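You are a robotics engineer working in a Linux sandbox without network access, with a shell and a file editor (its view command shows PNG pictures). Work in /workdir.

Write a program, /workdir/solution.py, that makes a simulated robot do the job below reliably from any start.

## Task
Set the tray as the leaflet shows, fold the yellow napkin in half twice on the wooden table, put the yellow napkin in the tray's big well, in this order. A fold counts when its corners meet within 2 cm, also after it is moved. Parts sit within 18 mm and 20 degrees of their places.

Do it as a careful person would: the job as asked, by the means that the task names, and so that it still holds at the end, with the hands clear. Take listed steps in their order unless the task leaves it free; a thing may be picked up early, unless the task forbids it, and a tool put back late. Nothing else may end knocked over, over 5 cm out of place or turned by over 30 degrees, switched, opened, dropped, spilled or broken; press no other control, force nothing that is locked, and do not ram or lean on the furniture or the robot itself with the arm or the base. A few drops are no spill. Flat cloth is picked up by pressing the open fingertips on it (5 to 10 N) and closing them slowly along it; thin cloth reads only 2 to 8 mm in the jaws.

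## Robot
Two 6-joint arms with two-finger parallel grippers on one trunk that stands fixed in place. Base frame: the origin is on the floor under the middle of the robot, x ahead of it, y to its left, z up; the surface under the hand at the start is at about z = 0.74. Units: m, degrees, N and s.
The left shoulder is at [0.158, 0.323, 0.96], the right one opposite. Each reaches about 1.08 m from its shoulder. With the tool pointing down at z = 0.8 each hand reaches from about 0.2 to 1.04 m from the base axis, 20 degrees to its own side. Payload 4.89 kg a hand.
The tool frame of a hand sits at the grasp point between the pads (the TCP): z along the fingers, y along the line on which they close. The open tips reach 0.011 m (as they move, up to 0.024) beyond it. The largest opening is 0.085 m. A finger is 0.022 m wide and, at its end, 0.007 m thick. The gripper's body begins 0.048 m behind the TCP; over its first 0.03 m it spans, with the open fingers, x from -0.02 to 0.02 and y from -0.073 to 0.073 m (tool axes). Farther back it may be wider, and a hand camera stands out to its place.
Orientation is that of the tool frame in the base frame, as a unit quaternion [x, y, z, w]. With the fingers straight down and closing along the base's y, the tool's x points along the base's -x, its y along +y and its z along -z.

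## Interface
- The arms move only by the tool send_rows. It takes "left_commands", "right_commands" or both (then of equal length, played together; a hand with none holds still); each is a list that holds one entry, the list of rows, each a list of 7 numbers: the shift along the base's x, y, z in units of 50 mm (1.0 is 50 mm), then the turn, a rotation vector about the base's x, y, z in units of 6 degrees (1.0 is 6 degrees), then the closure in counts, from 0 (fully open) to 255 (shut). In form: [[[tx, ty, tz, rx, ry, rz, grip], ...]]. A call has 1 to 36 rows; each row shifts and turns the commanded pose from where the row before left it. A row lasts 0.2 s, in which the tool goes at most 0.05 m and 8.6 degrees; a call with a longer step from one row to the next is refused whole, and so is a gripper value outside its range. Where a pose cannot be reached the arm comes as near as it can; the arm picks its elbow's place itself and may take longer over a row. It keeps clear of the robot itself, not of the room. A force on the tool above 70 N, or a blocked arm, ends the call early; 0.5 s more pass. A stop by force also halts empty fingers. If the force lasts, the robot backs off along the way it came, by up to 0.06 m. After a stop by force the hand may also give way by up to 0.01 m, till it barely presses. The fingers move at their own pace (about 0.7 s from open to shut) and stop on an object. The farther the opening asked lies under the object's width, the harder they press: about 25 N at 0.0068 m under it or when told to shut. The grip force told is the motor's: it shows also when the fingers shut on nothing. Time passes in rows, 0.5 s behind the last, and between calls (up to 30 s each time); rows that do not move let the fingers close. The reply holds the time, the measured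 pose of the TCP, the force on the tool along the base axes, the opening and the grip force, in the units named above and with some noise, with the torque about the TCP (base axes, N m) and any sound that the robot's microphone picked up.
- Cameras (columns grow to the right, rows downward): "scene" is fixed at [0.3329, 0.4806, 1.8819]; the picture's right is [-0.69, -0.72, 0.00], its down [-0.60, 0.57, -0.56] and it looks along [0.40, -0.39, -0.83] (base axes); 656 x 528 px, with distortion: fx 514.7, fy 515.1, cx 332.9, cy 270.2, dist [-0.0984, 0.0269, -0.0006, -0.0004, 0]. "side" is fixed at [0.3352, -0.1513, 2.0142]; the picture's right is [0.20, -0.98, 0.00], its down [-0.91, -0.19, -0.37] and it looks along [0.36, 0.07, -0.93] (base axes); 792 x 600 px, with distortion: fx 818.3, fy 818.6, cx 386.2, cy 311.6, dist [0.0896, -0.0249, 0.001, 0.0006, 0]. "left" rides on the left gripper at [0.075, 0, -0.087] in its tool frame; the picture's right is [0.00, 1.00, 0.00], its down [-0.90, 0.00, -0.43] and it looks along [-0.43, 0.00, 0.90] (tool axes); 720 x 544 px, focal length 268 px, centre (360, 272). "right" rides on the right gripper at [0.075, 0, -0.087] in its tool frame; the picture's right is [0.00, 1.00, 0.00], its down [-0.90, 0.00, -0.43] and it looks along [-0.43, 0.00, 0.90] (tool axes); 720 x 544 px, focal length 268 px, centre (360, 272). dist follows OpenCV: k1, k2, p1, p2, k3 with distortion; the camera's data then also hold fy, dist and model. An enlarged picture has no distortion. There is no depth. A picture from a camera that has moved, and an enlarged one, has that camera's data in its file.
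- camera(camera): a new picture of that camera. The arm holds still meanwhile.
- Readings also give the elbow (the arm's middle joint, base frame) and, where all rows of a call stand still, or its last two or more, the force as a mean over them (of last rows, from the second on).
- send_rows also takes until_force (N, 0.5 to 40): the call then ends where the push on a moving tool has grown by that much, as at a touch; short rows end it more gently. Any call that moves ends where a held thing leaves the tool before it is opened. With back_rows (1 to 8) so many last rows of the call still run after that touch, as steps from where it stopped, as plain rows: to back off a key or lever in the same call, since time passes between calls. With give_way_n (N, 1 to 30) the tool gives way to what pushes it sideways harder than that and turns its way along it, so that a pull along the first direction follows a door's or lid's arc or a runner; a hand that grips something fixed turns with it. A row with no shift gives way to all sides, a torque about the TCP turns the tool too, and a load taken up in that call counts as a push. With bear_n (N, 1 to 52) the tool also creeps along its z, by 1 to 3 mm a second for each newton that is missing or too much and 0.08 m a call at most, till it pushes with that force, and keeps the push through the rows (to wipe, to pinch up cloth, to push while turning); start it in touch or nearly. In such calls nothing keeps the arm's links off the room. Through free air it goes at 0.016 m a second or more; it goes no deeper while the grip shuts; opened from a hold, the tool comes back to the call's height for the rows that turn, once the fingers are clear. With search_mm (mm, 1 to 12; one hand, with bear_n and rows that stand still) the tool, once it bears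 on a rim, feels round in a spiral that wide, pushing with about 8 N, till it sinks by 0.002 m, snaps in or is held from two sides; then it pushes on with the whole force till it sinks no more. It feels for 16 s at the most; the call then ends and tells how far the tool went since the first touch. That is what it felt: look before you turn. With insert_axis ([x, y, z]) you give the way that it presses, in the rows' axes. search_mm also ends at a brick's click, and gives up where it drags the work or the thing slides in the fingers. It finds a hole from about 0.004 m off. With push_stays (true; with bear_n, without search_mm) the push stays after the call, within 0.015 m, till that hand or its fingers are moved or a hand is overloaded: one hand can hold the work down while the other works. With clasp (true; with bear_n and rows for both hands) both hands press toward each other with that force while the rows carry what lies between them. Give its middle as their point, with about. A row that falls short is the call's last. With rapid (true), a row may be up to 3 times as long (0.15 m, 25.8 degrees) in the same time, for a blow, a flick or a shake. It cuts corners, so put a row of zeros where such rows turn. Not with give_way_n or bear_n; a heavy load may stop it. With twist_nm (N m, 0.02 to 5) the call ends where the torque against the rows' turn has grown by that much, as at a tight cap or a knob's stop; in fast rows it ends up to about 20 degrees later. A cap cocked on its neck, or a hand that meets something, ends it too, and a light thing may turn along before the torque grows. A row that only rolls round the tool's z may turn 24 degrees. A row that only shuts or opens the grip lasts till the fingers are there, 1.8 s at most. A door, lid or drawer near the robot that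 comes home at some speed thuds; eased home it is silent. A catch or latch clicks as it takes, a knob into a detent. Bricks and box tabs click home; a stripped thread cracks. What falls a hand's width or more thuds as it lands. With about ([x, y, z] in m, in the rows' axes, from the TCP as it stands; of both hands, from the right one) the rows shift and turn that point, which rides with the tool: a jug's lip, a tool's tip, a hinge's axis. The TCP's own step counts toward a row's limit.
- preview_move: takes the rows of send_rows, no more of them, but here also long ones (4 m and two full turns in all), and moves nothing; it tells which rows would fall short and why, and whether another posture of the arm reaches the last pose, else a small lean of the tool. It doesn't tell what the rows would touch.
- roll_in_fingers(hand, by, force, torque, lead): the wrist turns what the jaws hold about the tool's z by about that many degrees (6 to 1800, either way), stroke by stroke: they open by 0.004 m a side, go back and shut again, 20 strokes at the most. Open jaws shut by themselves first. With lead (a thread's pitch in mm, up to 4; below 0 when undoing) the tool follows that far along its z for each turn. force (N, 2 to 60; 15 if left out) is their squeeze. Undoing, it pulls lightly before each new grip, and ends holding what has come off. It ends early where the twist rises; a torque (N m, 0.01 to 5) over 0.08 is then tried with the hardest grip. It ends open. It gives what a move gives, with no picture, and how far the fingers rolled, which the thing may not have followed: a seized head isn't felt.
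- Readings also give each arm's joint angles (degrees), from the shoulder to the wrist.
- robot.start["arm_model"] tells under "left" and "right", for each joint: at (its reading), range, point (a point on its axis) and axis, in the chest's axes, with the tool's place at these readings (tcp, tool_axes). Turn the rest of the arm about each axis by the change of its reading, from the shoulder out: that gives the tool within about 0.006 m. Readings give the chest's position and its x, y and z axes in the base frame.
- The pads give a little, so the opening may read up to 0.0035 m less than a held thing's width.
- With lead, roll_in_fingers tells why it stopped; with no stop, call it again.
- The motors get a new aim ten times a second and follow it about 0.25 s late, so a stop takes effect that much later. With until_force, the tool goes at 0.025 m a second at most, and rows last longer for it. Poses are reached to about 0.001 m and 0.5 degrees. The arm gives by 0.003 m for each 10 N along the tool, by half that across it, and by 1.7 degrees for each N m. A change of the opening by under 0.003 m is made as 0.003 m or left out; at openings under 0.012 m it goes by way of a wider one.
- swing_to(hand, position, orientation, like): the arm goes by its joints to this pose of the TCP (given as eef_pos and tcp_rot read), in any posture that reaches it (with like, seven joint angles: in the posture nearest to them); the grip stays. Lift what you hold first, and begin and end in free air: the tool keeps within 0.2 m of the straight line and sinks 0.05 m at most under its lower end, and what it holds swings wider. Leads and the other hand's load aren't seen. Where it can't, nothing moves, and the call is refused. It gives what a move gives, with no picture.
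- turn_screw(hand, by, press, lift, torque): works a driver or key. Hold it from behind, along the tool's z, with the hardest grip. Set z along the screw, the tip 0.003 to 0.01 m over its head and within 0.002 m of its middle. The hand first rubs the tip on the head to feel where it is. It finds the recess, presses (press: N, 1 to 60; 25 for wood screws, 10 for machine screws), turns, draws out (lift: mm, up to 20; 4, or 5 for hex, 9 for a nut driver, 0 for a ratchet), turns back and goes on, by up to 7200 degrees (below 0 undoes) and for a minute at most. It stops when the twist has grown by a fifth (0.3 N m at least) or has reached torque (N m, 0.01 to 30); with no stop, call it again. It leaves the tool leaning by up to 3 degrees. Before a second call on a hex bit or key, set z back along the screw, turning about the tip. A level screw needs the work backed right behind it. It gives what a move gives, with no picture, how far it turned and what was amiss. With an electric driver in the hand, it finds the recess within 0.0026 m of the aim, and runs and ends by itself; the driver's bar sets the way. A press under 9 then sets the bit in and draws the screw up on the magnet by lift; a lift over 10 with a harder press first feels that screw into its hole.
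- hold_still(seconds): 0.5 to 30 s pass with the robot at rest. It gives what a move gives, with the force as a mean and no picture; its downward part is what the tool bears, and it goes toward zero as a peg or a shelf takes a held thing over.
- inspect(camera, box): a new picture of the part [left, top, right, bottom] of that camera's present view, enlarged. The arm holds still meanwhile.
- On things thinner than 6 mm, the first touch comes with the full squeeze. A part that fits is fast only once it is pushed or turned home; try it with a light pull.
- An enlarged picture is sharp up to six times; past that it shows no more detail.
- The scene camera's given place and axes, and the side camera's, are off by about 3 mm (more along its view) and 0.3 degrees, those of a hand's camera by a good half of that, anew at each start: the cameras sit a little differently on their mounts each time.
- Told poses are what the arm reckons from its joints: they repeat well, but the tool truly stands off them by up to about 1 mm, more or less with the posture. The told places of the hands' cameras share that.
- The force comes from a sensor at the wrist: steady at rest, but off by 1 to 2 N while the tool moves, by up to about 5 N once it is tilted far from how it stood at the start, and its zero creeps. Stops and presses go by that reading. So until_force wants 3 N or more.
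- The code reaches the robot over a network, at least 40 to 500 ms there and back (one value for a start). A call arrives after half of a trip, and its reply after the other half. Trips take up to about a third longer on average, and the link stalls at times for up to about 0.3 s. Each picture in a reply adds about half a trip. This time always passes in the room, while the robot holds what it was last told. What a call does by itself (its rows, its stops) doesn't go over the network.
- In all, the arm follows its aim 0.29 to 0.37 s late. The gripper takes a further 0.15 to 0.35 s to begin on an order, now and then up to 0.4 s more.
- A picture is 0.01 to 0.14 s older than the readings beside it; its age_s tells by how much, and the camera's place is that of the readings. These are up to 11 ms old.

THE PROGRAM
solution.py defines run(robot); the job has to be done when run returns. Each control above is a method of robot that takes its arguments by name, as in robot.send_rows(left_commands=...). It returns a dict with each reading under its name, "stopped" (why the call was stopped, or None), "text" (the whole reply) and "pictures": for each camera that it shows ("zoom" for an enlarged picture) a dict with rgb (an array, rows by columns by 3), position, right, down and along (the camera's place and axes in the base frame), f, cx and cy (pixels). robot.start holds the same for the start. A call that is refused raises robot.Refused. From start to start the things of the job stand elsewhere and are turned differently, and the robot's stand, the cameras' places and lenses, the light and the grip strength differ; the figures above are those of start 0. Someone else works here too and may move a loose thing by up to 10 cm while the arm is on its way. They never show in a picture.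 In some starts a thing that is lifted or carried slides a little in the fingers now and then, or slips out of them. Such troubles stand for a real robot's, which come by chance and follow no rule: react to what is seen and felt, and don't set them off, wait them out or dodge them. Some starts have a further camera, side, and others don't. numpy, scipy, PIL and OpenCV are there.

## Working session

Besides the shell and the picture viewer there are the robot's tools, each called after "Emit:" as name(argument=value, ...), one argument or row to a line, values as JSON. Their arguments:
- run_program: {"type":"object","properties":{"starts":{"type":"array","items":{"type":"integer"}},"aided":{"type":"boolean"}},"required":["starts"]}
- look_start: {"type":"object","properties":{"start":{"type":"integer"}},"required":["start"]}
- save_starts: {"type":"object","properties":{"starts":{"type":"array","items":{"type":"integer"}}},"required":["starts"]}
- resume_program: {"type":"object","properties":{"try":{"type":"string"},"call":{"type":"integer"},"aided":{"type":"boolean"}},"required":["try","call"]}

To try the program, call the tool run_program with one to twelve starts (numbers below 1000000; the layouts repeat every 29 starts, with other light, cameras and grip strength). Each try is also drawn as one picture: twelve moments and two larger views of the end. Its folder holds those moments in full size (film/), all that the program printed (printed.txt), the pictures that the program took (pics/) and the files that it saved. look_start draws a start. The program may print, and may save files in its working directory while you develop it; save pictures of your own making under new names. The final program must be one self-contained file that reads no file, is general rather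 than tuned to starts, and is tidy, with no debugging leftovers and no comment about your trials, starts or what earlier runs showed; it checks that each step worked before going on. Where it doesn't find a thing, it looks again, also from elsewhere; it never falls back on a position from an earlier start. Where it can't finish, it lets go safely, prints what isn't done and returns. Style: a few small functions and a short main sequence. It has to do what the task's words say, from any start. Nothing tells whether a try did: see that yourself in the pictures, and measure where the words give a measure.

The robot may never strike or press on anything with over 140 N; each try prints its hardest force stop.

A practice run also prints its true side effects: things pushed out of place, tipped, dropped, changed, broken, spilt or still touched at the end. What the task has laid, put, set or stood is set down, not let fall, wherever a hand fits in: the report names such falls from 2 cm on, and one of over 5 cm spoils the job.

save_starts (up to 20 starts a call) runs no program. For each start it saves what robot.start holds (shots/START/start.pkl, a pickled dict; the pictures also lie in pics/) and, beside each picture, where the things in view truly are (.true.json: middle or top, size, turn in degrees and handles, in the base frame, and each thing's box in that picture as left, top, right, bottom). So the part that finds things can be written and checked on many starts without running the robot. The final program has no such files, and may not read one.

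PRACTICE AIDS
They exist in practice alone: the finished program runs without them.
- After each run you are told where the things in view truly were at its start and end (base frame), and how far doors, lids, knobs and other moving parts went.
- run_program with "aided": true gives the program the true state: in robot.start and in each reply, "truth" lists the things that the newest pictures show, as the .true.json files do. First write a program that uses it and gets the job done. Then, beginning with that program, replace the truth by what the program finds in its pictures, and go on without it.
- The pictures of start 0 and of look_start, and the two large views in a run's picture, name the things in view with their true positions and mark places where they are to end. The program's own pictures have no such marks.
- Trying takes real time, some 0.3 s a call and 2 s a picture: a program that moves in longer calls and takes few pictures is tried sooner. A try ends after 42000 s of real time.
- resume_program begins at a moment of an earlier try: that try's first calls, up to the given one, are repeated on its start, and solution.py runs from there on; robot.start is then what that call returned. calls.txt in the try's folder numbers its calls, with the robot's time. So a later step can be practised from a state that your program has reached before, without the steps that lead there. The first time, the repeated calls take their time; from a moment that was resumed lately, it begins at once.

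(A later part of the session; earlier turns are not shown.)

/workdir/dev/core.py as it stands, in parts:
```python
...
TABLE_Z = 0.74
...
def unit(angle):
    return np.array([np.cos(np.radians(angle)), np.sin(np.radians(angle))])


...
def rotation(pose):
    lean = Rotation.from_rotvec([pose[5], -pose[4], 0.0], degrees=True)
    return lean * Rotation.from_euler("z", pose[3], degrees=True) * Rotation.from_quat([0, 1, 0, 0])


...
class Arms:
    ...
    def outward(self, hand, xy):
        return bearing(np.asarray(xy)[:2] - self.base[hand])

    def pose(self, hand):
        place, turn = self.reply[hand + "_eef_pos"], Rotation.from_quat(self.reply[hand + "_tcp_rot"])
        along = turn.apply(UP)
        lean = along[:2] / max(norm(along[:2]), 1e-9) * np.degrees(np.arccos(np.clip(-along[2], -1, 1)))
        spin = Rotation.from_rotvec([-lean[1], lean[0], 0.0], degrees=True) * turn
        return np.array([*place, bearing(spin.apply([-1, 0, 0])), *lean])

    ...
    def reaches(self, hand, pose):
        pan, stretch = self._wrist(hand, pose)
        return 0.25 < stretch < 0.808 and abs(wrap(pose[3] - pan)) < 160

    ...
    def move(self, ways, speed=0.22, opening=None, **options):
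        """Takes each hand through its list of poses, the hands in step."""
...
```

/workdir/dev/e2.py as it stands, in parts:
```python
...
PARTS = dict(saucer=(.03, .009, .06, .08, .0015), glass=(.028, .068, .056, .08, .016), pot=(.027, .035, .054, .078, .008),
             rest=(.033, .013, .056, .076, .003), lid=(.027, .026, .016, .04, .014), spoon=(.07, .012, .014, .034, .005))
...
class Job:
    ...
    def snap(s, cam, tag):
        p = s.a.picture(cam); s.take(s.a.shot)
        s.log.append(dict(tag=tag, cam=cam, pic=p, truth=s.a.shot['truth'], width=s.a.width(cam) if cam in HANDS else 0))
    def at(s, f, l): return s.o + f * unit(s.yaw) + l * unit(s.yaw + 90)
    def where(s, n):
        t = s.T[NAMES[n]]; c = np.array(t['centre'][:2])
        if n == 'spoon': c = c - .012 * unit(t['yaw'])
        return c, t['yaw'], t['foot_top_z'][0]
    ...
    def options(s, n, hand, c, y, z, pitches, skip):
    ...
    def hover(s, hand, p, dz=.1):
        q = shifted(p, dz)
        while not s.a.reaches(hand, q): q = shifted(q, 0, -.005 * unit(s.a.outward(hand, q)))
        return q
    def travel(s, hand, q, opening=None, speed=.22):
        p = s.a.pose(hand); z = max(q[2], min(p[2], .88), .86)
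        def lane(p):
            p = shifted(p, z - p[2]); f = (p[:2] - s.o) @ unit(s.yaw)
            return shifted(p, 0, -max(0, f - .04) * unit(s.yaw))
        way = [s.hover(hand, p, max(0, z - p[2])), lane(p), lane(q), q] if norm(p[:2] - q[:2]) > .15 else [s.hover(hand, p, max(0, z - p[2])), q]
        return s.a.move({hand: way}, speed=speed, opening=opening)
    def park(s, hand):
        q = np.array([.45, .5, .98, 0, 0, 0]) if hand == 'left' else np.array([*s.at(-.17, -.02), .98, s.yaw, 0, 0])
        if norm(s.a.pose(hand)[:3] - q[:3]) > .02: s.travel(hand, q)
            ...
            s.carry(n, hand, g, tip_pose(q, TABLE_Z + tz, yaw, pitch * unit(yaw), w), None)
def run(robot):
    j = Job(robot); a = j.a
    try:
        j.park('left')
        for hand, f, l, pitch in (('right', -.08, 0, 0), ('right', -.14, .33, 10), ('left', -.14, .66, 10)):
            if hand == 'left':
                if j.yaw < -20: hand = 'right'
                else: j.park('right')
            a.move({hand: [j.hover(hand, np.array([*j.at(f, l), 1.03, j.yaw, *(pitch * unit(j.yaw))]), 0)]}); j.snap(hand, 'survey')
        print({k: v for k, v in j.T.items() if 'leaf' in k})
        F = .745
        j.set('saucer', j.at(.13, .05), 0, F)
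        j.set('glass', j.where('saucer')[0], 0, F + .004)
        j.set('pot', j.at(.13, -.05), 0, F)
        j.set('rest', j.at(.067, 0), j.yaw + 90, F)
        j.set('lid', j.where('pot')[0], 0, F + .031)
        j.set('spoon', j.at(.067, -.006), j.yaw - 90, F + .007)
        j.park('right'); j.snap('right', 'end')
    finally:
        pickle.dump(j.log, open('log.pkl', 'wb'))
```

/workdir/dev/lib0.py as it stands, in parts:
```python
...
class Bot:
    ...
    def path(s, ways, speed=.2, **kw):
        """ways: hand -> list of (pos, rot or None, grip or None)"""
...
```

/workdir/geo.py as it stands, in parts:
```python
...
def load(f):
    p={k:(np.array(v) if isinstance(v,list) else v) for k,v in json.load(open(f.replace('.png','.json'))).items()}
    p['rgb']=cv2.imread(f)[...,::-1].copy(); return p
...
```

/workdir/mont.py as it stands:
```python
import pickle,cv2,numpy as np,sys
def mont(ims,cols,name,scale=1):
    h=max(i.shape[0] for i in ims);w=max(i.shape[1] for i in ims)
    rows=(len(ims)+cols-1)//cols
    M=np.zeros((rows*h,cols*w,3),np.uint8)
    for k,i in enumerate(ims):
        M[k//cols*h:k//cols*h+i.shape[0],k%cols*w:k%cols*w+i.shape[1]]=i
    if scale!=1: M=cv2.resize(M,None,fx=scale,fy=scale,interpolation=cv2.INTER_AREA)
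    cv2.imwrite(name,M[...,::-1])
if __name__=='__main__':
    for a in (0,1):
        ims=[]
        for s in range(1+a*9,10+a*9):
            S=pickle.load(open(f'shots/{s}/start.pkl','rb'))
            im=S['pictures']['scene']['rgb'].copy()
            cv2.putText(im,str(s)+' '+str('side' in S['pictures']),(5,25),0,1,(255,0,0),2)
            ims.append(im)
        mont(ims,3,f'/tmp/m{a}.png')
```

View /tmp/a.png

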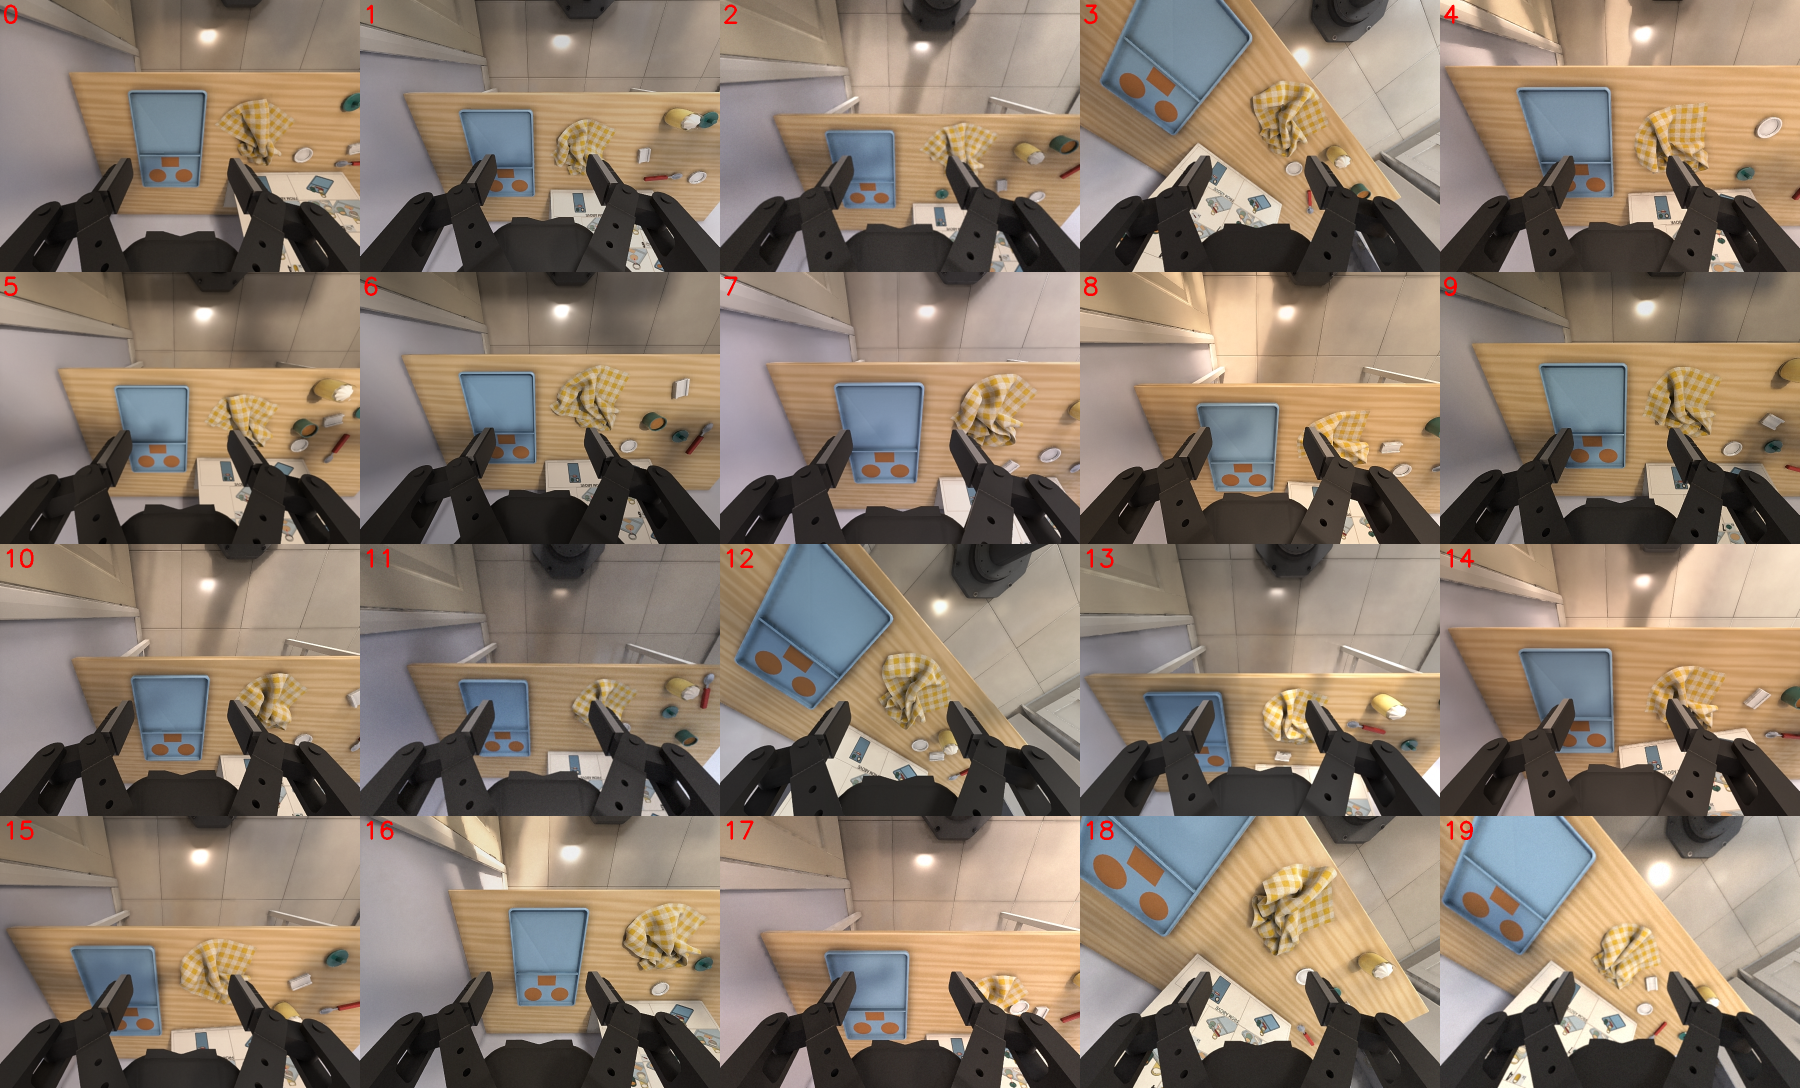

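```bash
cd /workdir; python3 - <<'E'
s=open('dev/e2.py').read()
s=s[:s.index('def run(robot):')]
s+='''
def view_pose(a, hand, xy, height, yaw=None):
    yaw = a.outward(hand, xy) if yaw is None else yaw
    for pitch in range(0, 50, 5):
        p = np.array([0, 0, 0, yaw, *(pitch * unit(yaw))], float)
        p[:3] = [*(xy - height * np.tan(np.radians(pitch + 5)) * unit(yaw)), TABLE_Z + height] - rotation(p).apply([.075, 0, -.087])
        if a.reaches(hand, p): return p
def run(robot):
    import time; t0 = time.time()
    j = Job(robot); a = j.a
    try:
        a.move({'left': [np.array([.42, .5, 1.05, 0, 0, 0])]})
        for f, l, h, yaw in ((.03, 0, .38, j.yaw), (.0, .33, .42, j.yaw), (.03, .68, .42, None)):
            a.move({'right': [view_pose(a, 'right', j.at(f, l), h, yaw)]}); j.snap('right', 'survey')
        c = np.array(j.T['yellow napkin']['centre'][:2])
        a.move({'right': [view_pose(a, 'right', c, .3, j.yaw)]}); j.snap('right', 'napkin')
        todo = []
        for n in PARTS:
            c, y, z = j.where(n)
            o = j.options(n, 'right', c, y, z, (0, 10, 20), [n]) if (c - j.o) @ unit(j.yaw) < .09 else []
            if o:
                j.travel('right', j.hover('right', o[0][-1]), PARTS[n][3]); j.snap('right', 'pre_' + n)
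            else: todo.append(n)
        if j.yaw > -20:
            j.park('right')
            a.move({'left': [view_pose(a, 'left', j.at(.03, .68), .42)]}); j.snap('left', 'survey')
            for n in todo:
                c, y, z = j.where(n)
                o = j.options(n, 'left', c, y, z, (10, 20), [n])
                if o and (c - j.o) @ unit(j.yaw) < .13:
                    j.travel('left', j.hover('left', o[0][-1]), PARTS[n][3]); j.snap('left', 'pre_' + n)
        print(j.T.get('tray leaflet'), a.reply['time_s'], time.time() - t0, t0)
    finally:
        pickle.dump(j.log, open('log.pkl', 'wb'))
'''
open('dev/e10.py','w').write(s)
E
cat dev/core.py dev/e10.py > solution.py
```

```text
(no output)
```

Emit:
run_program(
  starts=[1,2,4,5,6,7,8,9,11,12,14,18],
  aided=true,
)

```text
start 1: the program ran to its end; ended at 40 s after 24 calls; force stops 0; side effects: none; picture: runs/012_start1/film.png
truly, at the start (base frame, m): small saucer middle [0.914, 0.32, 0.745], turned -106.0 degrees; small pudding glass middle [0.668, 0.121, 0.774], turned 122.0 degrees; crumb pot middle [0.743, 0.37, 0.757], turned 34.0 degrees; spoon rest middle [0.812, 0.078, 0.746], turned 12.0 degrees; crumb pot lid middle [0.68, 0.235, 0.753], turned -93.0 degrees; red sundae spoon middle [0.913, 0.188, 0.746], turned 97.0 degrees; yellow napkin middle [0.808, -0.136, 0.756], its own corners [[0.845, -0.095, 0.741], [0.893, -0.173, 0.759], [0.813, -0.254, 0.741], [0.716, -0.037, 0.741]], 34% lying open; wooden table top [0.897, -0.095, 0.74], turned -90.0 degrees; tray's big well top [0.753, -0.42, 0.745], turned -90.0 degrees; serving tray middle [0.825, -0.42, 0.749], turned -90.0 degrees
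truly, at the end (base frame, m): small saucer middle [0.914, 0.32, 0.745], turned -106.0 degrees; small pudding glass middle [0.668, 0.121, 0.774], turned 122.0 degrees; crumb pot middle [0.743, 0.37, 0.757], turned 34.0 degrees; spoon rest middle [0.812, 0.078, 0.746], turned 12.0 degrees; crumb pot lid middle [0.68, 0.235, 0.753], turned -93.0 degrees; red sundae spoon middle [0.913, 0.188, 0.746], turned 97.0 degrees; yellow napkin middle [0.808, -0.136, 0.756], its own corners [[0.845, -0.095, 0.741], [0.893, -0.173, 0.759], [0.813, -0.254, 0.741], [0.716, -0.037, 0.741]], 34% lying open; wooden table top [0.897, -0.095, 0.74], turned -90.0 degrees; tray leaflet middle [1.078, -0.037, 0.873], turned -90.0 degrees
{'name': 'tray leaflet', 'centre': [1.078, -0.037, 0.873], 'size': [0.42, 0.193, 0.265], 'yaw': -90.0, 'tilt': 0, 'foot_top_z': [0.74, 1.005]} 39.7 90.97044849395752 1798597461.4179704

start 2: the program ran to its end; ended at 42 s after 24 calls; force stops 0; side effects: none; picture: runs/012_start2/film.png
truly, at the start (base frame, m): small saucer middle [0.946, 0.329, 0.745], turned -56.0 degrees; small pudding glass middle [0.715, 0.175, 0.774], turned -84.0 degrees; crumb pot middle [0.691, 0.293, 0.757], turned 150.0 degrees; spoon rest middle [0.882, 0.16, 0.746], turned 17.0 degrees; crumb pot lid middle [0.931, -0.068, 0.753], turned 144.0 degrees; red sundae spoon middle [0.787, 0.42, 0.746], turned 141.0 degrees; yellow napkin middle [0.754, -0.027, 0.754], its own corners [[0.792, -0.011, 0.741], [0.832, -0.076, 0.748], [0.721, -0.175, 0.741], [0.665, 0.084, 0.742]], 39% lying open; wooden table top [0.897, -0.045, 0.74], turned -90.0 degrees; tray's big well top [0.753, -0.37, 0.745], turned -90.0 degrees; serving tray middle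 [0.825, -0.37, 0.749], turned -90.0 degrees
truly, at the end (base frame, m): small saucer middle [0.946, 0.329, 0.745], turned -56.0 degrees; small pudding glass middle [0.715, 0.175, 0.774], turned -84.0 degrees; crumb pot middle [0.691, 0.293, 0.757], turned 150.0 degrees; spoon rest middle [0.882, 0.16, 0.746], turned 17.0 degrees; crumb pot lid middle [0.931, -0.068, 0.753], turned 144.0 degrees; red sundae spoon middle [0.787, 0.42, 0.746], turned 141.0 degrees; yellow napkin middle [0.754, -0.027, 0.754], its own corners [[0.792, -0.011, 0.741], [0.832, -0.076, 0.748], [0.721, -0.175, 0.741], [0.665, 0.084, 0.742]], 39% lying open; wooden table top [0.897, -0.045, 0.74], turned -90.0 degrees; tray's big well top [0.753, -0.37, 0.745], turned -90.0 degrees; serving tray middle [0.825, -0.37, 0.749], turned -90.0 degrees
{'name': 'tray leaflet', 'centre': [1.089, 0.025, 0.873], 'size': [0.42, 0.193, 0.265], 'yaw': -90.0, 'tilt': 0, 'foot_top_z': [0.74, 1.005]} 41.7 95.30543613433838 1798597506.845559

start 4: the program ran to its end; ended at 38 s after 22 calls; force stops 0; side effects: none; picture: runs/012_start4/film.png
truly, at the start (base frame, m): small saucer middle [0.75, 0.114, 0.745], turned 153.0 degrees; small pudding glass middle [0.817, 0.305, 0.774], turned -179.0 degrees; crumb pot middle [0.672, 0.355, 0.757], turned -62.0 degrees; spoon rest middle [0.747, 0.244, 0.746], turned 94.0 degrees; crumb pot lid middle [0.909, 0.115, 0.753], turned -86.0 degrees; red sundae spoon middle [0.955, 0.341, 0.746], turned 177.0 degrees; yellow napkin middle [0.818, -0.127, 0.756], its own corners [[0.832, -0.088, 0.741], [0.908, -0.124, 0.743], [0.854, -0.219, 0.741], [0.683, -0.064, 0.741]], 36% lying open; wooden table top [0.897, -0.095,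 0.74], turned -90.0 degrees; tray's big well top [0.753, -0.42, 0.745], turned -90.0 degrees; serving tray middle [0.825, -0.42, 0.749], turned -90.0 degrees
truly, at the end (base frame, m): small saucer middle [0.75, 0.114, 0.745], turned 153.0 degrees; small pudding glass middle [0.817, 0.305, 0.774], turned -179.0 degrees; crumb pot middle [0.672, 0.355, 0.757], turned -62.0 degrees; spoon rest middle [0.747, 0.244, 0.746], turned 94.0 degrees; crumb pot lid middle [0.909, 0.115, 0.753], turned -86.0 degrees; red sundae spoon middle [0.955, 0.341, 0.746], turned 177.0 degrees; yellow napkin middle [0.818, -0.127, 0.756], its own corners [[0.832, -0.088, 0.741], [0.908, -0.124, 0.743], [0.854, -0.219, 0.741], [0.683, -0.064, 0.741]], 36% lying open; wooden table top [0.897, -0.095, 0.74], turned -90.0 degrees; tray's big well top [0.753, -0.42, 0.745], turned -90.0 degrees; serving tray middle [0.825, -0.42, 0.749], turned -90.0 degrees; tray leaflet middle [1.084, -0.044, 0.873], turned -87.0 degrees
{'name': 'tray leaflet', 'centre': [1.084, -0.044, 0.873], 'size': [0.42, 0.193, 0.265], 'yaw': -87.0, 'tilt': 0, 'foot_top_z': [0.74, 1.005]} 37.5 86.03706240653992 1798597503.2066567

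start 5: the program ran to its end; ended at 47 s after 24 calls; force stops 0; side effects: none; picture: runs/012_start5/film.png
truly, at the start (base frame, m): small saucer middle [0.874, 0.205, 0.745], turned -111.0 degrees; small pudding glass middle [0.651, 0.191, 0.774], turned -84.0 degrees; crumb pot middle [0.789, 0.183, 0.757], turned -177.0 degrees; spoon rest middle [0.766, 0.277, 0.746], turned 109.0 degrees; crumb pot lid middle [0.732, 0.364, 0.753], turned 156.0 degrees; red sundae spoon middle [0.894, 0.352, 0.746], turned -5.0 degrees; yellow napkin middle [0.789, -0.007, 0.756], its own corners [[0.818, 0.016, 0.741], [0.867, -0.052, 0.751], [0.776, -0.154, 0.741], [0.714, 0.084, 0.742]], 33% lying open; wooden table top [0.897, 0.005, 0.74], turned -90.0 degrees; tray's big well top [0.753, -0.32, 0.745], turned -90.0 degrees; serving tray middle [0.825, -0.32, 0.749], turned -90.0 degrees
truly, at the end (base frame, m): small saucer middle [0.874, 0.205, 0.745], turned -111.0 degrees; small pudding glass middle [0.651, 0.191, 0.774], turned -84.0 degrees; crumb pot middle [0.789, 0.183, 0.757], turned -177.0 degrees; spoon rest middle [0.766, 0.277, 0.746], turned 109.0 degrees; crumb pot lid middle [0.732, 0.364, 0.753], turned 156.0 degrees; red sundae spoon middle [0.894, 0.352, 0.746], turned -5.0 degrees; yellow napkin middle [0.789, -0.007, 0.756], its own corners [[0.818, 0.016, 0.741], [0.867, -0.052, 0.751], [0.776, -0.154, 0.741], [0.714, 0.084, 0.742]], 33% lying open; wooden table top [0.897, 0.005, 0.74], turned -90.0 degrees; tray's big well top [0.753, -0.32, 0.745], turned -90.0 degrees; serving tray middle [0.825, -0.32, 0.749], turned -90.0 degrees; tray leaflet middle [1.038, 0.038, 0.873], turned -91.0 degrees
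{'name': 'tray leaflet', 'centre': [1.038, 0.038, 0.873], 'size': [0.42, 0.193, 0.265], 'yaw': -91.0, 'tilt': 0, 'foot_top_z': [0.74, 1.005]} 45.9 97.51109790802002 1798597459.1503956

start 6: the program ran to its end; ended at 39 s after 24 calls; force stops 0; side effects: none; picture: runs/012_start6/film.png
truly, at the start (base frame, m): small saucer middle [0.924, 0.141, 0.745], turned -120.0 degrees; small pudding glass middle [0.734, 0.465, 0.774], turned 126.0 degrees; crumb pot middle [0.808, 0.187, 0.757], turned -132.0 degrees; spoon rest middle [0.697, 0.236, 0.746], turned -160.0 degrees; crumb pot lid middle [0.877, 0.315, 0.753], turned 57.0 degrees; red sundae spoon middle [0.891, 0.39, 0.746], turned 173.0 degrees; yellow napkin middle [0.755, -0.022, 0.755], its own corners [[0.803, 0.015, 0.741], [0.829, -0.047, 0.758], [0.757, -0.164, 0.741], [0.655, 0.074, 0.741]], 35% lying open; wooden table top [0.897, 0.005, 0.74], turned -90.0 degrees; tray's big well top [0.753, -0.32, 0.745], turned -90.0 degrees; serving tray middle [0.825, -0.32, 0.749], turned -90.0 degrees
truly, at the end (base frame, m): small saucer middle [0.924, 0.141, 0.745], turned -120.0 degrees; small pudding glass middle [0.734, 0.465, 0.774], turned 126.0 degrees; crumb pot middle [0.808, 0.187, 0.757], turned -132.0 degrees; spoon rest middle [0.697, 0.236, 0.746], turned -160.0 degrees; crumb pot lid middle [0.877, 0.315, 0.753], turned 57.0 degrees; red sundae spoon middle [0.891, 0.39, 0.746], turned 173.0 degrees; yellow napkin middle [0.755, -0.022, 0.755], its own corners [[0.803, 0.015, 0.741], [0.829, -0.047, 0.758], [0.757, -0.164, 0.741], [0.655, 0.074, 0.741]], 35% lying open; wooden table top [0.897, 0.005, 0.74], turned -90.0 degrees; tray's big well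 top [0.753, -0.32, 0.745], turned -90.0 degrees; tray leaflet middle [1.091, 0.038, 0.873], turned -89.0 degrees
{'name': 'tray leaflet', 'centre': [1.091, 0.038, 0.873], 'size': [0.42, 0.193, 0.265], 'yaw': -89.0, 'tilt': 0, 'foot_top_z': [0.74, 1.005]} 38.8 93.03318119049072 1798597506.8719144

start 7: the program ran to its end; ended at 36 s after 24 calls; force stops 2, the hardest at 92 N; side effects: none; picture: runs/012_start7/film.png
truly, at the start (base frame, m): small saucer middle [0.884, 0.115, 0.745], turned -99.0 degrees; small pudding glass middle [0.717, 0.116, 0.774], turned 118.0 degrees; crumb pot middle [0.711, 0.247, 0.757], turned -114.0 degrees; spoon rest middle [0.941, 0.001, 0.746], turned 150.0 degrees; crumb pot lid middle [0.704, 0.368, 0.753], turned -123.0 degrees; red sundae spoon middle [0.896, 0.247, 0.746], turned -15.0 degrees; yellow napkin middle [0.749, -0.118, 0.756], its own corners [[0.782, -0.084, 0.74], [0.838, -0.163, 0.751], [0.749, -0.227, 0.741], [0.674, -0.01, 0.741]], 33% lying open; wooden table top [0.898, -0.095, 0.74], turned -90.0 degrees; tray's big well top [0.753, -0.42, 0.745], turned -90.0 degrees; serving tray middle [0.825, -0.42, 0.749], turned -90.0 degrees
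truly, at the end (base frame, m): small saucer middle [0.884, 0.115, 0.745], turned -99.0 degrees; small pudding glass middle [0.717, 0.116, 0.774], turned 118.0 degrees; crumb pot middle [0.711, 0.247, 0.757], turned -114.0 degrees; spoon rest middle [0.941, 0.001, 0.746], turned 150.0 degrees; crumb pot lid middle [0.704, 0.368, 0.753], turned -123.0 degrees; red sundae spoon middle [0.896, 0.247, 0.746], turned -15.0 degrees; yellow napkin middle [0.749, -0.118, 0.756], its own corners [[0.782, -0.084, 0.74], [0.838, -0.163, 0.751], [0.749, -0.227, 0.741], [0.674, -0.01, 0.741]], 33% lying open; wooden table top [0.898, -0.095, 0.74], turned -90.0 degrees; tray's big well top [0.753, -0.42, 0.745], turned -90.0 degrees
STOP 33.1 stopped in row 6 (right hand): the force on the tool passed its limit at 92 N (the readings are from after the stop) (hand on the other arm); the commanded pose is now the measured one
STOP 35.9 stopped in row 6 (right hand): the force on the tool passed its limit at 76 N (the readings are from after the stop) (hand on the other arm); the commanded pose is now the measured one
{'name': 'tray leaflet', 'centre': [1.089, -0.018, 0.873], 'size': [0.42, 0.193, 0.265], 'yaw': -90.0, 'tilt': 0, 'foot_top_z': [0.74, 1.005]} 35.9 85.31117558479309 1798597493.6398633

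start 8: the program ran to its end; ended at 36 s after 24 calls; force stops 0; side effects: none; picture: runs/012_start8/film.png
truly, at the start (base frame, m): small saucer middle [0.957, 0.19, 0.745], turned -53.0 degrees; small pudding glass middle [0.812, 0.327, 0.774], turned -170.0 degrees; crumb pot middle [0.769, 0.209, 0.757], turned 16.0 degrees; spoon rest middle [0.851, 0.106, 0.746], turned 95.0 degrees; crumb pot lid middle [0.719, 0.316, 0.753], turned 75.0 degrees; red sundae spoon middle [0.928, 0.362, 0.746], turned -68.0 degrees; yellow napkin middle [0.845, -0.068, 0.754], its own corners [[0.87, -0.035, 0.741], [0.936, -0.072, 0.754], [0.901, -0.181, 0.742], [0.722, -0.003, 0.743]], 36% lying open; wooden table top [0.948, -0.045, 0.74], turned -90.0 degrees; tray's big well top [0.803, -0.37, 0.745], turned -90.0 degrees; serving tray middle [0.875, -0.37, 0.749], turned -90.0 degrees
truly, at the end (base frame, m): small saucer middle [0.957, 0.19, 0.745], turned -53.0 degrees; small pudding glass middle [0.812, 0.327, 0.774], turned -170.0 degrees; crumb pot middle [0.769, 0.209, 0.757], turned 16.0 degrees; spoon rest middle [0.851, 0.106, 0.746], turned 95.0 degrees; crumb pot lid middle [0.719, 0.316, 0.753], turned 75.0 degrees; red sundae spoon middle [0.928, 0.362, 0.746], turned -68.0 degrees; yellow napkin middle [0.845, -0.068, 0.754], its own corners [[0.87, -0.035, 0.741], [0.936, -0.072, 0.754], [0.901, -0.181, 0.742], [0.722, -0.003, 0.743]], 36% lying open; wooden table top [0.948, -0.045, 0.74], turned -90.0 degrees; tray's big well top [0.803, -0.37, 0.745], turned -90.0 degrees; tray leaflet middle [1.129, -0.004, 0.873], turned -94.0 degrees
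{'name': 'tray leaflet', 'centre': [1.129, -0.004, 0.873], 'size': [0.42, 0.193, 0.265], 'yaw': -94.0, 'tilt': 0, 'foot_top_z': [0.74, 1.005]} 35.5 63.48704957962036 1798597458.4539828

start 9: the program ran to its end; ended at 31 s after 22 calls; force stops 0; side effects: none; picture: runs/012_start9/film.png
truly, at the start (base frame, m): small saucer middle [0.923, 0.101, 0.745], turned 91.0 degrees; small pudding glass middle [0.66, 0.156, 0.774], turned -62.0 degrees; crumb pot middle [0.764, 0.287, 0.757], turned -110.0 degrees; spoon rest middle [0.815, 0.181, 0.746], turned -115.0 degrees; crumb pot lid middle [0.913, 0.234, 0.753], turned -170.0 degrees; red sundae spoon middle [1.028, 0.399, 0.746], turned 73.0 degrees; yellow napkin middle [0.777, -0.093, 0.756], its own corners [[0.81, -0.051, 0.741], [0.849, -0.118, 0.751], [0.801, -0.212, 0.741], [0.685, -0.005, 0.741]], 33% lying open; wooden table top [0.897, -0.045, 0.74], turned -90.0 degrees; tray's big well top [0.753, -0.37, 0.745], turned -90.0 degrees; serving tray middle [0.825, -0.37, 0.749], turned -90.0 degrees
truly, at the end (base frame, m): small saucer middle [0.923, 0.101, 0.745], turned 91.0 degrees; small pudding glass middle [0.66, 0.156, 0.774], turned -62.0 degrees; crumb pot middle [0.764, 0.287, 0.757], turned -110.0 degrees; spoon rest middle [0.815, 0.181, 0.746], turned -115.0 degrees; crumb pot lid middle [0.913, 0.234, 0.753], turned -170.0 degrees; red sundae spoon middle [1.028, 0.399, 0.746], turned 73.0 degrees; yellow napkin middle [0.777, -0.093, 0.756], its own corners [[0.81, -0.051, 0.741], [0.849, -0.118, 0.751], [0.801, -0.212, 0.741], [0.685, -0.005, 0.741]], 33% lying open; wooden table top [0.897, -0.045, 0.74], turned -90.0 degrees; tray's big well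 top [0.753, -0.37, 0.745], turned -90.0 degrees; tray leaflet middle [1.089, 0.025, 0.873], turned -90.0 degrees
{'name': 'tray leaflet', 'centre': [1.089, 0.025, 0.873], 'size': [0.42, 0.193, 0.265], 'yaw': -90.0, 'tilt': 0, 'foot_top_z': [0.74, 1.005]} 30.4 75.53664565086365 1798597506.8122208

start 11: the program ran to its end; ended at 41 s after 22 calls; force stops 0; side effects: none; picture: runs/012_start11/film.png
truly, at the start (base frame, m): small saucer middle [0.855, 0.151, 0.745], turned 163.0 degrees; small pudding glass middle [0.66, 0.266, 0.774], turned -67.0 degrees; crumb pot middle [0.889, 0.403, 0.757], turned 5.0 degrees; spoon rest middle [1.082, 0.323, 0.746], turned -3.0 degrees; crumb pot lid middle [0.772, 0.3, 0.753], turned 92.0 degrees; red sundae spoon middle [0.687, 0.386, 0.746], turned -160.0 degrees; yellow napkin middle [0.772, 0.051, 0.754], its own corners [[0.803, 0.065, 0.741], [0.85, 0.01, 0.745], [0.754, -0.043, 0.74], [0.691, 0.164, 0.741]], 34% lying open; wooden table top [0.898, 0.005, 0.74], turned -90.0 degrees; tray's big well top [0.753, -0.32, 0.745], turned -90.0 degrees; serving tray middle [0.825, -0.32, 0.749], turned -90.0 degrees
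truly, at the end (base frame, m): small saucer middle [0.855, 0.151, 0.745], turned 163.0 degrees; small pudding glass middle [0.66, 0.266, 0.774], turned -67.0 degrees; crumb pot middle [0.889, 0.403, 0.757], turned 5.0 degrees; spoon rest middle [1.082, 0.323, 0.746], turned -3.0 degrees; crumb pot lid middle [0.772, 0.3, 0.753], turned 92.0 degrees; red sundae spoon middle [0.687, 0.386, 0.746], turned -160.0 degrees; yellow napkin middle [0.772, 0.051, 0.754], its own corners [[0.803, 0.065, 0.741], [0.85, 0.01, 0.745], [0.754, -0.043, 0.74], [0.691, 0.164, 0.741]], 34% lying open; wooden table top [0.898, 0.005, 0.74], turned -90.0 degrees; tray's big well top [0.753, -0.32, 0.745], turned -90.0 degrees; tray leaflet middle [1.089, 0.075, 0.873], turned -90.0 degrees
{'name': 'tray leaflet', 'centre': [1.089, 0.075, 0.873], 'size': [0.42, 0.193, 0.265], 'yaw': -90.0, 'tilt': 0, 'foot_top_z': [0.74, 1.005]} 40.4 88.6330509185791 1798597497.2137809

start 12: the program ran to its end; ended at 33 s after 21 calls; force stops 0; side effects: none; picture: runs/012_start12/film.png
truly, at the start (base frame, m): small saucer middle [0.761, -0.484, 0.745], turned -138.0 degrees; small pudding glass middle [0.712, -0.399, 0.774], turned -130.0 degrees; crumb pot middle [0.755, -0.281, 0.757], turned -117.0 degrees; spoon rest middle [0.821, -0.417, 0.746], turned 95.0 degrees; crumb pot lid middle [0.877, -0.145, 0.753], turned 86.0 degrees; red sundae spoon middle [0.928, -0.292, 0.746], turned -48.0 degrees; yellow napkin middle [0.558, -0.528, 0.755], its own corners [[0.601, -0.534, 0.741], [0.56, -0.623, 0.748], [0.444, -0.577, 0.741], [0.589, -0.396, 0.741]], 37% lying open; wooden table top [0.674, -0.595, 0.74], turned -135.0 degrees; tray's big well top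 [0.342, -0.723, 0.745], turned -135.0 degrees; serving tray middle [0.393, -0.774, 0.749], turned -135.0 degrees
truly, at the end (base frame, m): small saucer middle [0.761, -0.484, 0.745], turned -138.0 degrees; small pudding glass middle [0.712, -0.399, 0.774], turned -130.0 degrees; crumb pot middle [0.755, -0.281, 0.757], turned -117.0 degrees; spoon rest middle [0.821, -0.417, 0.746], turned 95.0 degrees; crumb pot lid middle [0.877, -0.145, 0.753], turned 86.0 degrees; red sundae spoon middle [0.928, -0.292, 0.746], turned -48.0 degrees; yellow napkin middle [0.558, -0.528, 0.755], its own corners [[0.601, -0.534, 0.741], [0.56, -0.623, 0.748], [0.444, -0.577, 0.741], [0.589, -0.396, 0.741]], 37% lying open; wooden table top [0.674, -0.595, 0.74], turned -135.0 degrees; tray's big well top [0.342, -0.723, 0.745], turned -135.0 degrees; tray leaflet middle [0.854, -0.661, 0.873], turned -132.0 degrees
{'name': 'tray leaflet', 'centre': [0.854, -0.661, 0.873], 'size': [0.42, 0.193, 0.265], 'yaw': -132.0, 'tilt': 0, 'foot_top_z': [0.74, 1.005]} 32.2 77.25227499008179 1798597461.5494475

start 14: the program ran to its end; ended at 45 s after 24 calls; force stops 0; side effects: none; picture: runs/012_start14/film.png
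truly, at the start (base frame, m): small saucer middle [0.667, 0.261, 0.745], turned 100.0 degrees; small pudding glass middle [0.788, 0.355, 0.774], turned -136.0 degrees; crumb pot middle [0.777, 0.248, 0.757], turned 180.0 degrees; spoon rest middle [0.788, 0.149, 0.746], turned 153.0 degrees; crumb pot lid middle [0.661, 0.354, 0.753], turned -61.0 degrees; red sundae spoon middle [0.933, 0.31, 0.746], turned -96.0 degrees; yellow napkin middle [0.816, -0.048, 0.755], its own corners [[0.861, -0.012, 0.741], [0.904, -0.083, 0.752], [0.839, -0.166, 0.741], [0.716, 0.044, 0.741]], 35% lying open; wooden table top [0.897, -0.045, 0.74], turned -90.0 degrees; tray's big well top [0.753, -0.37, 0.745], turned -90.0 degrees; serving tray middle [0.825, -0.37, 0.749], turned -90.0 degrees
truly, at the end (base frame, m): small saucer middle [0.667, 0.261, 0.745], turned 100.0 degrees; small pudding glass middle [0.788, 0.355, 0.774], turned -136.0 degrees; crumb pot middle [0.777, 0.248, 0.757], turned 180.0 degrees; spoon rest middle [0.788, 0.149, 0.746], turned 153.0 degrees; crumb pot lid middle [0.661, 0.354, 0.753], turned -61.0 degrees; red sundae spoon middle [0.933, 0.31, 0.746], turned -96.0 degrees; yellow napkin middle [0.816, -0.048, 0.755], its own corners [[0.861, -0.012, 0.741], [0.904, -0.083, 0.752], [0.839, -0.166, 0.741], [0.716, 0.044, 0.741]], 35% lying open; wooden table top [0.897, -0.045, 0.74], turned -90.0 degrees; tray's big well top [0.753, -0.37, 0.745], turned -90.0 degrees; serving tray middle [0.825, -0.37, 0.749], turned -90.0 degrees; tray leaflet middle [1.04, -0.019, 0.873], turned -78.0 degrees
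{'name': 'tray leaflet', 'centre': [1.04, -0.019, 0.873], 'size': [0.42, 0.193, 0.265], 'yaw': -78.0, 'tilt': 0, 'foot_top_z': [0.74, 1.005]} 44.4 98.24371409416199 1798597461.8333488

start 18: the program ran to its end; ended at 36 s after 19 calls; force stops 0; side effects: none; picture: runs/012_start18/film.png
truly, at the start (base frame, m): small saucer middle [0.725, -0.439, 0.745], turned 110.0 degrees; small pudding glass middle [0.668, -0.271, 0.774], turned -52.0 degrees; crumb pot middle [0.945, -0.251, 0.757], turned 146.0 degrees; spoon rest middle [0.861, -0.292, 0.746], turned -54.0 degrees; crumb pot lid middle [0.794, -0.34, 0.753], turned -59.0 degrees; red sundae spoon middle [1.009, -0.395, 0.746], turned -149.0 degrees; yellow napkin middle [0.54, -0.515, 0.758], its own corners [[0.575, -0.52, 0.741], [0.569, -0.601, 0.768], [0.479, -0.566, 0.741], [0.556, -0.389, 0.744]], 30% lying open; wooden table top [0.674, -0.595, 0.74], turned -135.0 degrees; tray's big well top [0.342, -0.723, 0.745], turned -135.0 degrees; serving tray middle [0.393, -0.774, 0.749], turned -135.0 degrees; tray leaflet middle [0.865, -0.676, 0.873], turned -136.0 degrees
truly, at the end (base frame, m): small saucer middle [0.725, -0.439, 0.745], turned 110.0 degrees; small pudding glass middle [0.668, -0.271, 0.774], turned -52.0 degrees; crumb pot middle [0.945, -0.251, 0.757], turned 146.0 degrees; spoon rest middle [0.861, -0.292, 0.746], turned -54.0 degrees; crumb pot lid middle [0.794, -0.34, 0.753], turned -59.0 degrees; red sundae spoon middle [1.009, -0.395, 0.746], turned -149.0 degrees; yellow napkin middle [0.54, -0.515, 0.758], its own corners [[0.575, -0.52, 0.741], [0.569, -0.601, 0.768], [0.479, -0.566, 0.741], [0.556, -0.389, 0.744]], 30% lying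 open; wooden table top [0.674, -0.595, 0.74], turned -135.0 degrees; tray's big well top [0.342, -0.723, 0.745], turned -135.0 degrees; tray leaflet middle [0.865, -0.676, 0.873], turned -136.0 degrees
{'name': 'tray leaflet', 'centre': [0.865, -0.676, 0.873], 'size': [0.42, 0.193, 0.265], 'yaw': -136.0, 'tilt': 0, 'foot_top_z': [0.74, 1.005]} 35.0 67.62665295600891 1798597458.7616751
```

```bash
cd /workdir; cat runs/012_start7/calls.txt | tail -12; ls runs/012_start7/film; python3 -c "
import cv2,glob
from mont import mont
fs=sorted(glob.glob('runs/012_start7/film/*'))[-4:]
mont([cv2.imread(f)[...,::-1] for f in fs],2,'/tmp/a.png',.8)"
```

```text
13 21.9 s camera
14 23.8 s send_rows
15 24.0 s camera
16 26.3 s send_rows
17 26.5 s camera
18 28.3 s send_rows
19 30.6 s send_rows
20 30.8 s camera
21 33.1 s send_rows
22 33.3 s camera
23 35.9 s send_rows
24 36.1 s camera
00_0s.png
01_7s.png
02_7s.png
03_15s.png
04_15s.png
05_22s.png
06_22s.png
07_28s.png
08_28s.png
09_33s.png
10_33s.png
11_36s.png
```

View /tmp/a.png

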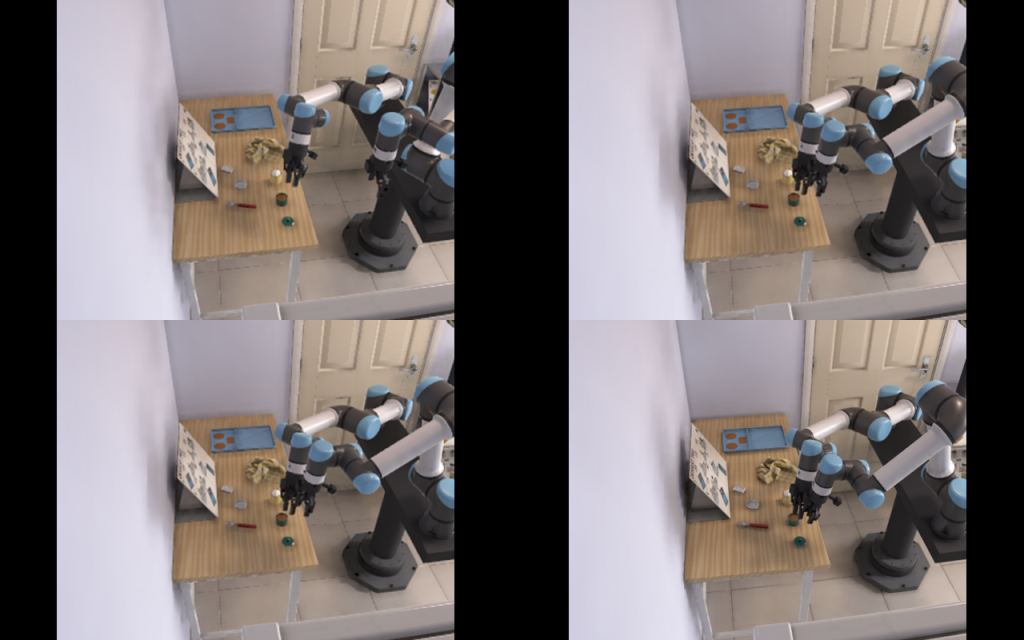

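```bash
cd /workdir; python3 - <<'E'
s=open('dev/e2.py').read()
s=s[:s.index('def run(robot):')]
s+='''
def run(robot):
    robot.start['truth'].append(dict(name='serving tray',centre=[0.825, -0.42, 0.749],yaw=-90))
    j = Job(robot); a = j.a
    print(a.pose('right'), a.reply['right_joint angles'])
    j.park('right'); print(a.reply['text'][:1500]); print(a.pose('right'))
'''
open('dev/e11.py','w').write(s)
E
cat dev/core.py dev/e11.py > solution.py
```

```text
(no output)
```

Emit:
resume_program(
  try="012_start7",
  call=17,
  aided=true,
)

```text
start 7: the program ran to its end; ended at 28 s after 1 calls; force stops 0; side effects: none; picture: runs/013_start7/film.png
truly, at the start (base frame, m): small saucer middle [0.884, 0.115, 0.745], turned -99.0 degrees; small pudding glass middle [0.717, 0.116, 0.774], turned 118.0 degrees; crumb pot middle [0.711, 0.247, 0.757], turned -114.0 degrees; spoon rest middle [0.941, 0.001, 0.746], turned 150.0 degrees; crumb pot lid middle [0.704, 0.368, 0.753], turned -123.0 degrees; red sundae spoon middle [0.896, 0.247, 0.746], turned -15.0 degrees; yellow napkin middle [0.749, -0.118, 0.756], its own corners [[0.782, -0.084, 0.74], [0.838, -0.163, 0.751], [0.749, -0.227, 0.741], [0.674, -0.01, 0.741]], 33% lying open; wooden table top [0.898, -0.095, 0.74], turned -90.0 degrees; tray's big well top [0.753, -0.42, 0.745], turned -90.0 degrees; serving tray middle [0.825, -0.42, 0.749], turned -90.0 degrees
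truly, at the end (base frame, m): small saucer middle [0.884, 0.115, 0.745], turned -99.0 degrees; small pudding glass middle [0.717, 0.116, 0.774], turned 118.0 degrees; crumb pot middle [0.711, 0.247, 0.757], turned -114.0 degrees; spoon rest middle [0.941, 0.001, 0.746], turned 150.0 degrees; crumb pot lid middle [0.704, 0.368, 0.753], turned -123.0 degrees; red sundae spoon middle [0.896, 0.247, 0.746], turned -15.0 degrees; yellow napkin middle [0.749, -0.118, 0.756], its own corners [[0.782, -0.084, 0.74], [0.838, -0.163, 0.751], [0.749, -0.227, 0.741], [0.674, -0.01, 0.741]], 33% lying open; wooden table top [0.898, -0.095, 0.74], turned -90.0 degrees; tray's big well top [0.753, -0.42, 0.745], turned -90.0 degrees
[ 0.7008      0.3594      0.8847     20.49376295 12.17287841 23.71629952] [40.6, 75.0, 0.0, 16.6, 116.5, 80.2, 22.2]
time_s: 28.1
left_eef_pos: [0.4203, 0.4996, 1.05]
left_tcp_rot: [-0.001, 1.0, 0.0, 0.0]
left_ft_force: [-0.6, 0.2, -0.1]
left_torque: [-0.02, -0.08, -0.01]
left_gripper_width: 0.0851
left_gripper_force: 0.1
left_joint angles: [-33.7, -19.5, 0.0, 119.6, 100.1, 90.0, -33.7]
left_elbow: [-0.0541, 0.335, 1.361]
right_eef_pos: [0.6957, 0.3537, 0.9799]
right_tcp_rot: [-0.173, 0.957, 0.185, 0.142]
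right_ft_force: [-0.6, -0.3, -2.0]
right_torque: [0.15, -0.11, -0.06]
right_gripper_width: 0.0405
right_gripper_force: 0.1
right_joint angles: [40.5, 75.6, 0.0, 1.6, 102.4, 80.1, 22.2]
right_elbow: [0.3681, -0.147, 1.0658]
right hand out of reach, approached as far as the arm can: row 4 (row 4: joint 3 at its end (1 is at the shoulder); short by 0.007 m and 0.0 degrees)
right joints allow a turn about the tool's z of: [150.0, -190.0]
chest position: [0.0, 0.0, 0.9601]
chest axes: [[1.0, 0.0, 0.0], [0.0, 1.0, -0.0001], [0.0, 0.0001, 1.0]]
[ 0.6957      0.3537      0.9799     20.49376295 12.35402293 23.97469335]
```

```bash
cd /workdir; cat > data.py <<'E'
import pickle,glob,re,numpy as np
def logs(pat='runs/012_*'):
    for d in sorted(glob.glob(pat),key=lambda d:(d[:8],int(d.split('start')[1]))):
        try: L=pickle.load(open(d+'/log.pkl','rb'))
        except Exception: continue
        yield int(d.split('start')[1]),L
E
cat > /tmp/n.py <<'E'
import sys; sys.path.insert(0,'/workdir')
from data import *; from geo import *; from mont import mont
ims=[]
for s,L in logs():
    im=L[2]['pic']['rgb'][:470].copy(); cv2.putText(im,str(s),(5,45),0,1.6,(255,0,0),3); ims.append(im)
mont(ims,4,'/tmp/a.png',.68)
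E
python3 /tmp/n.py
```

```text
(no output)
```

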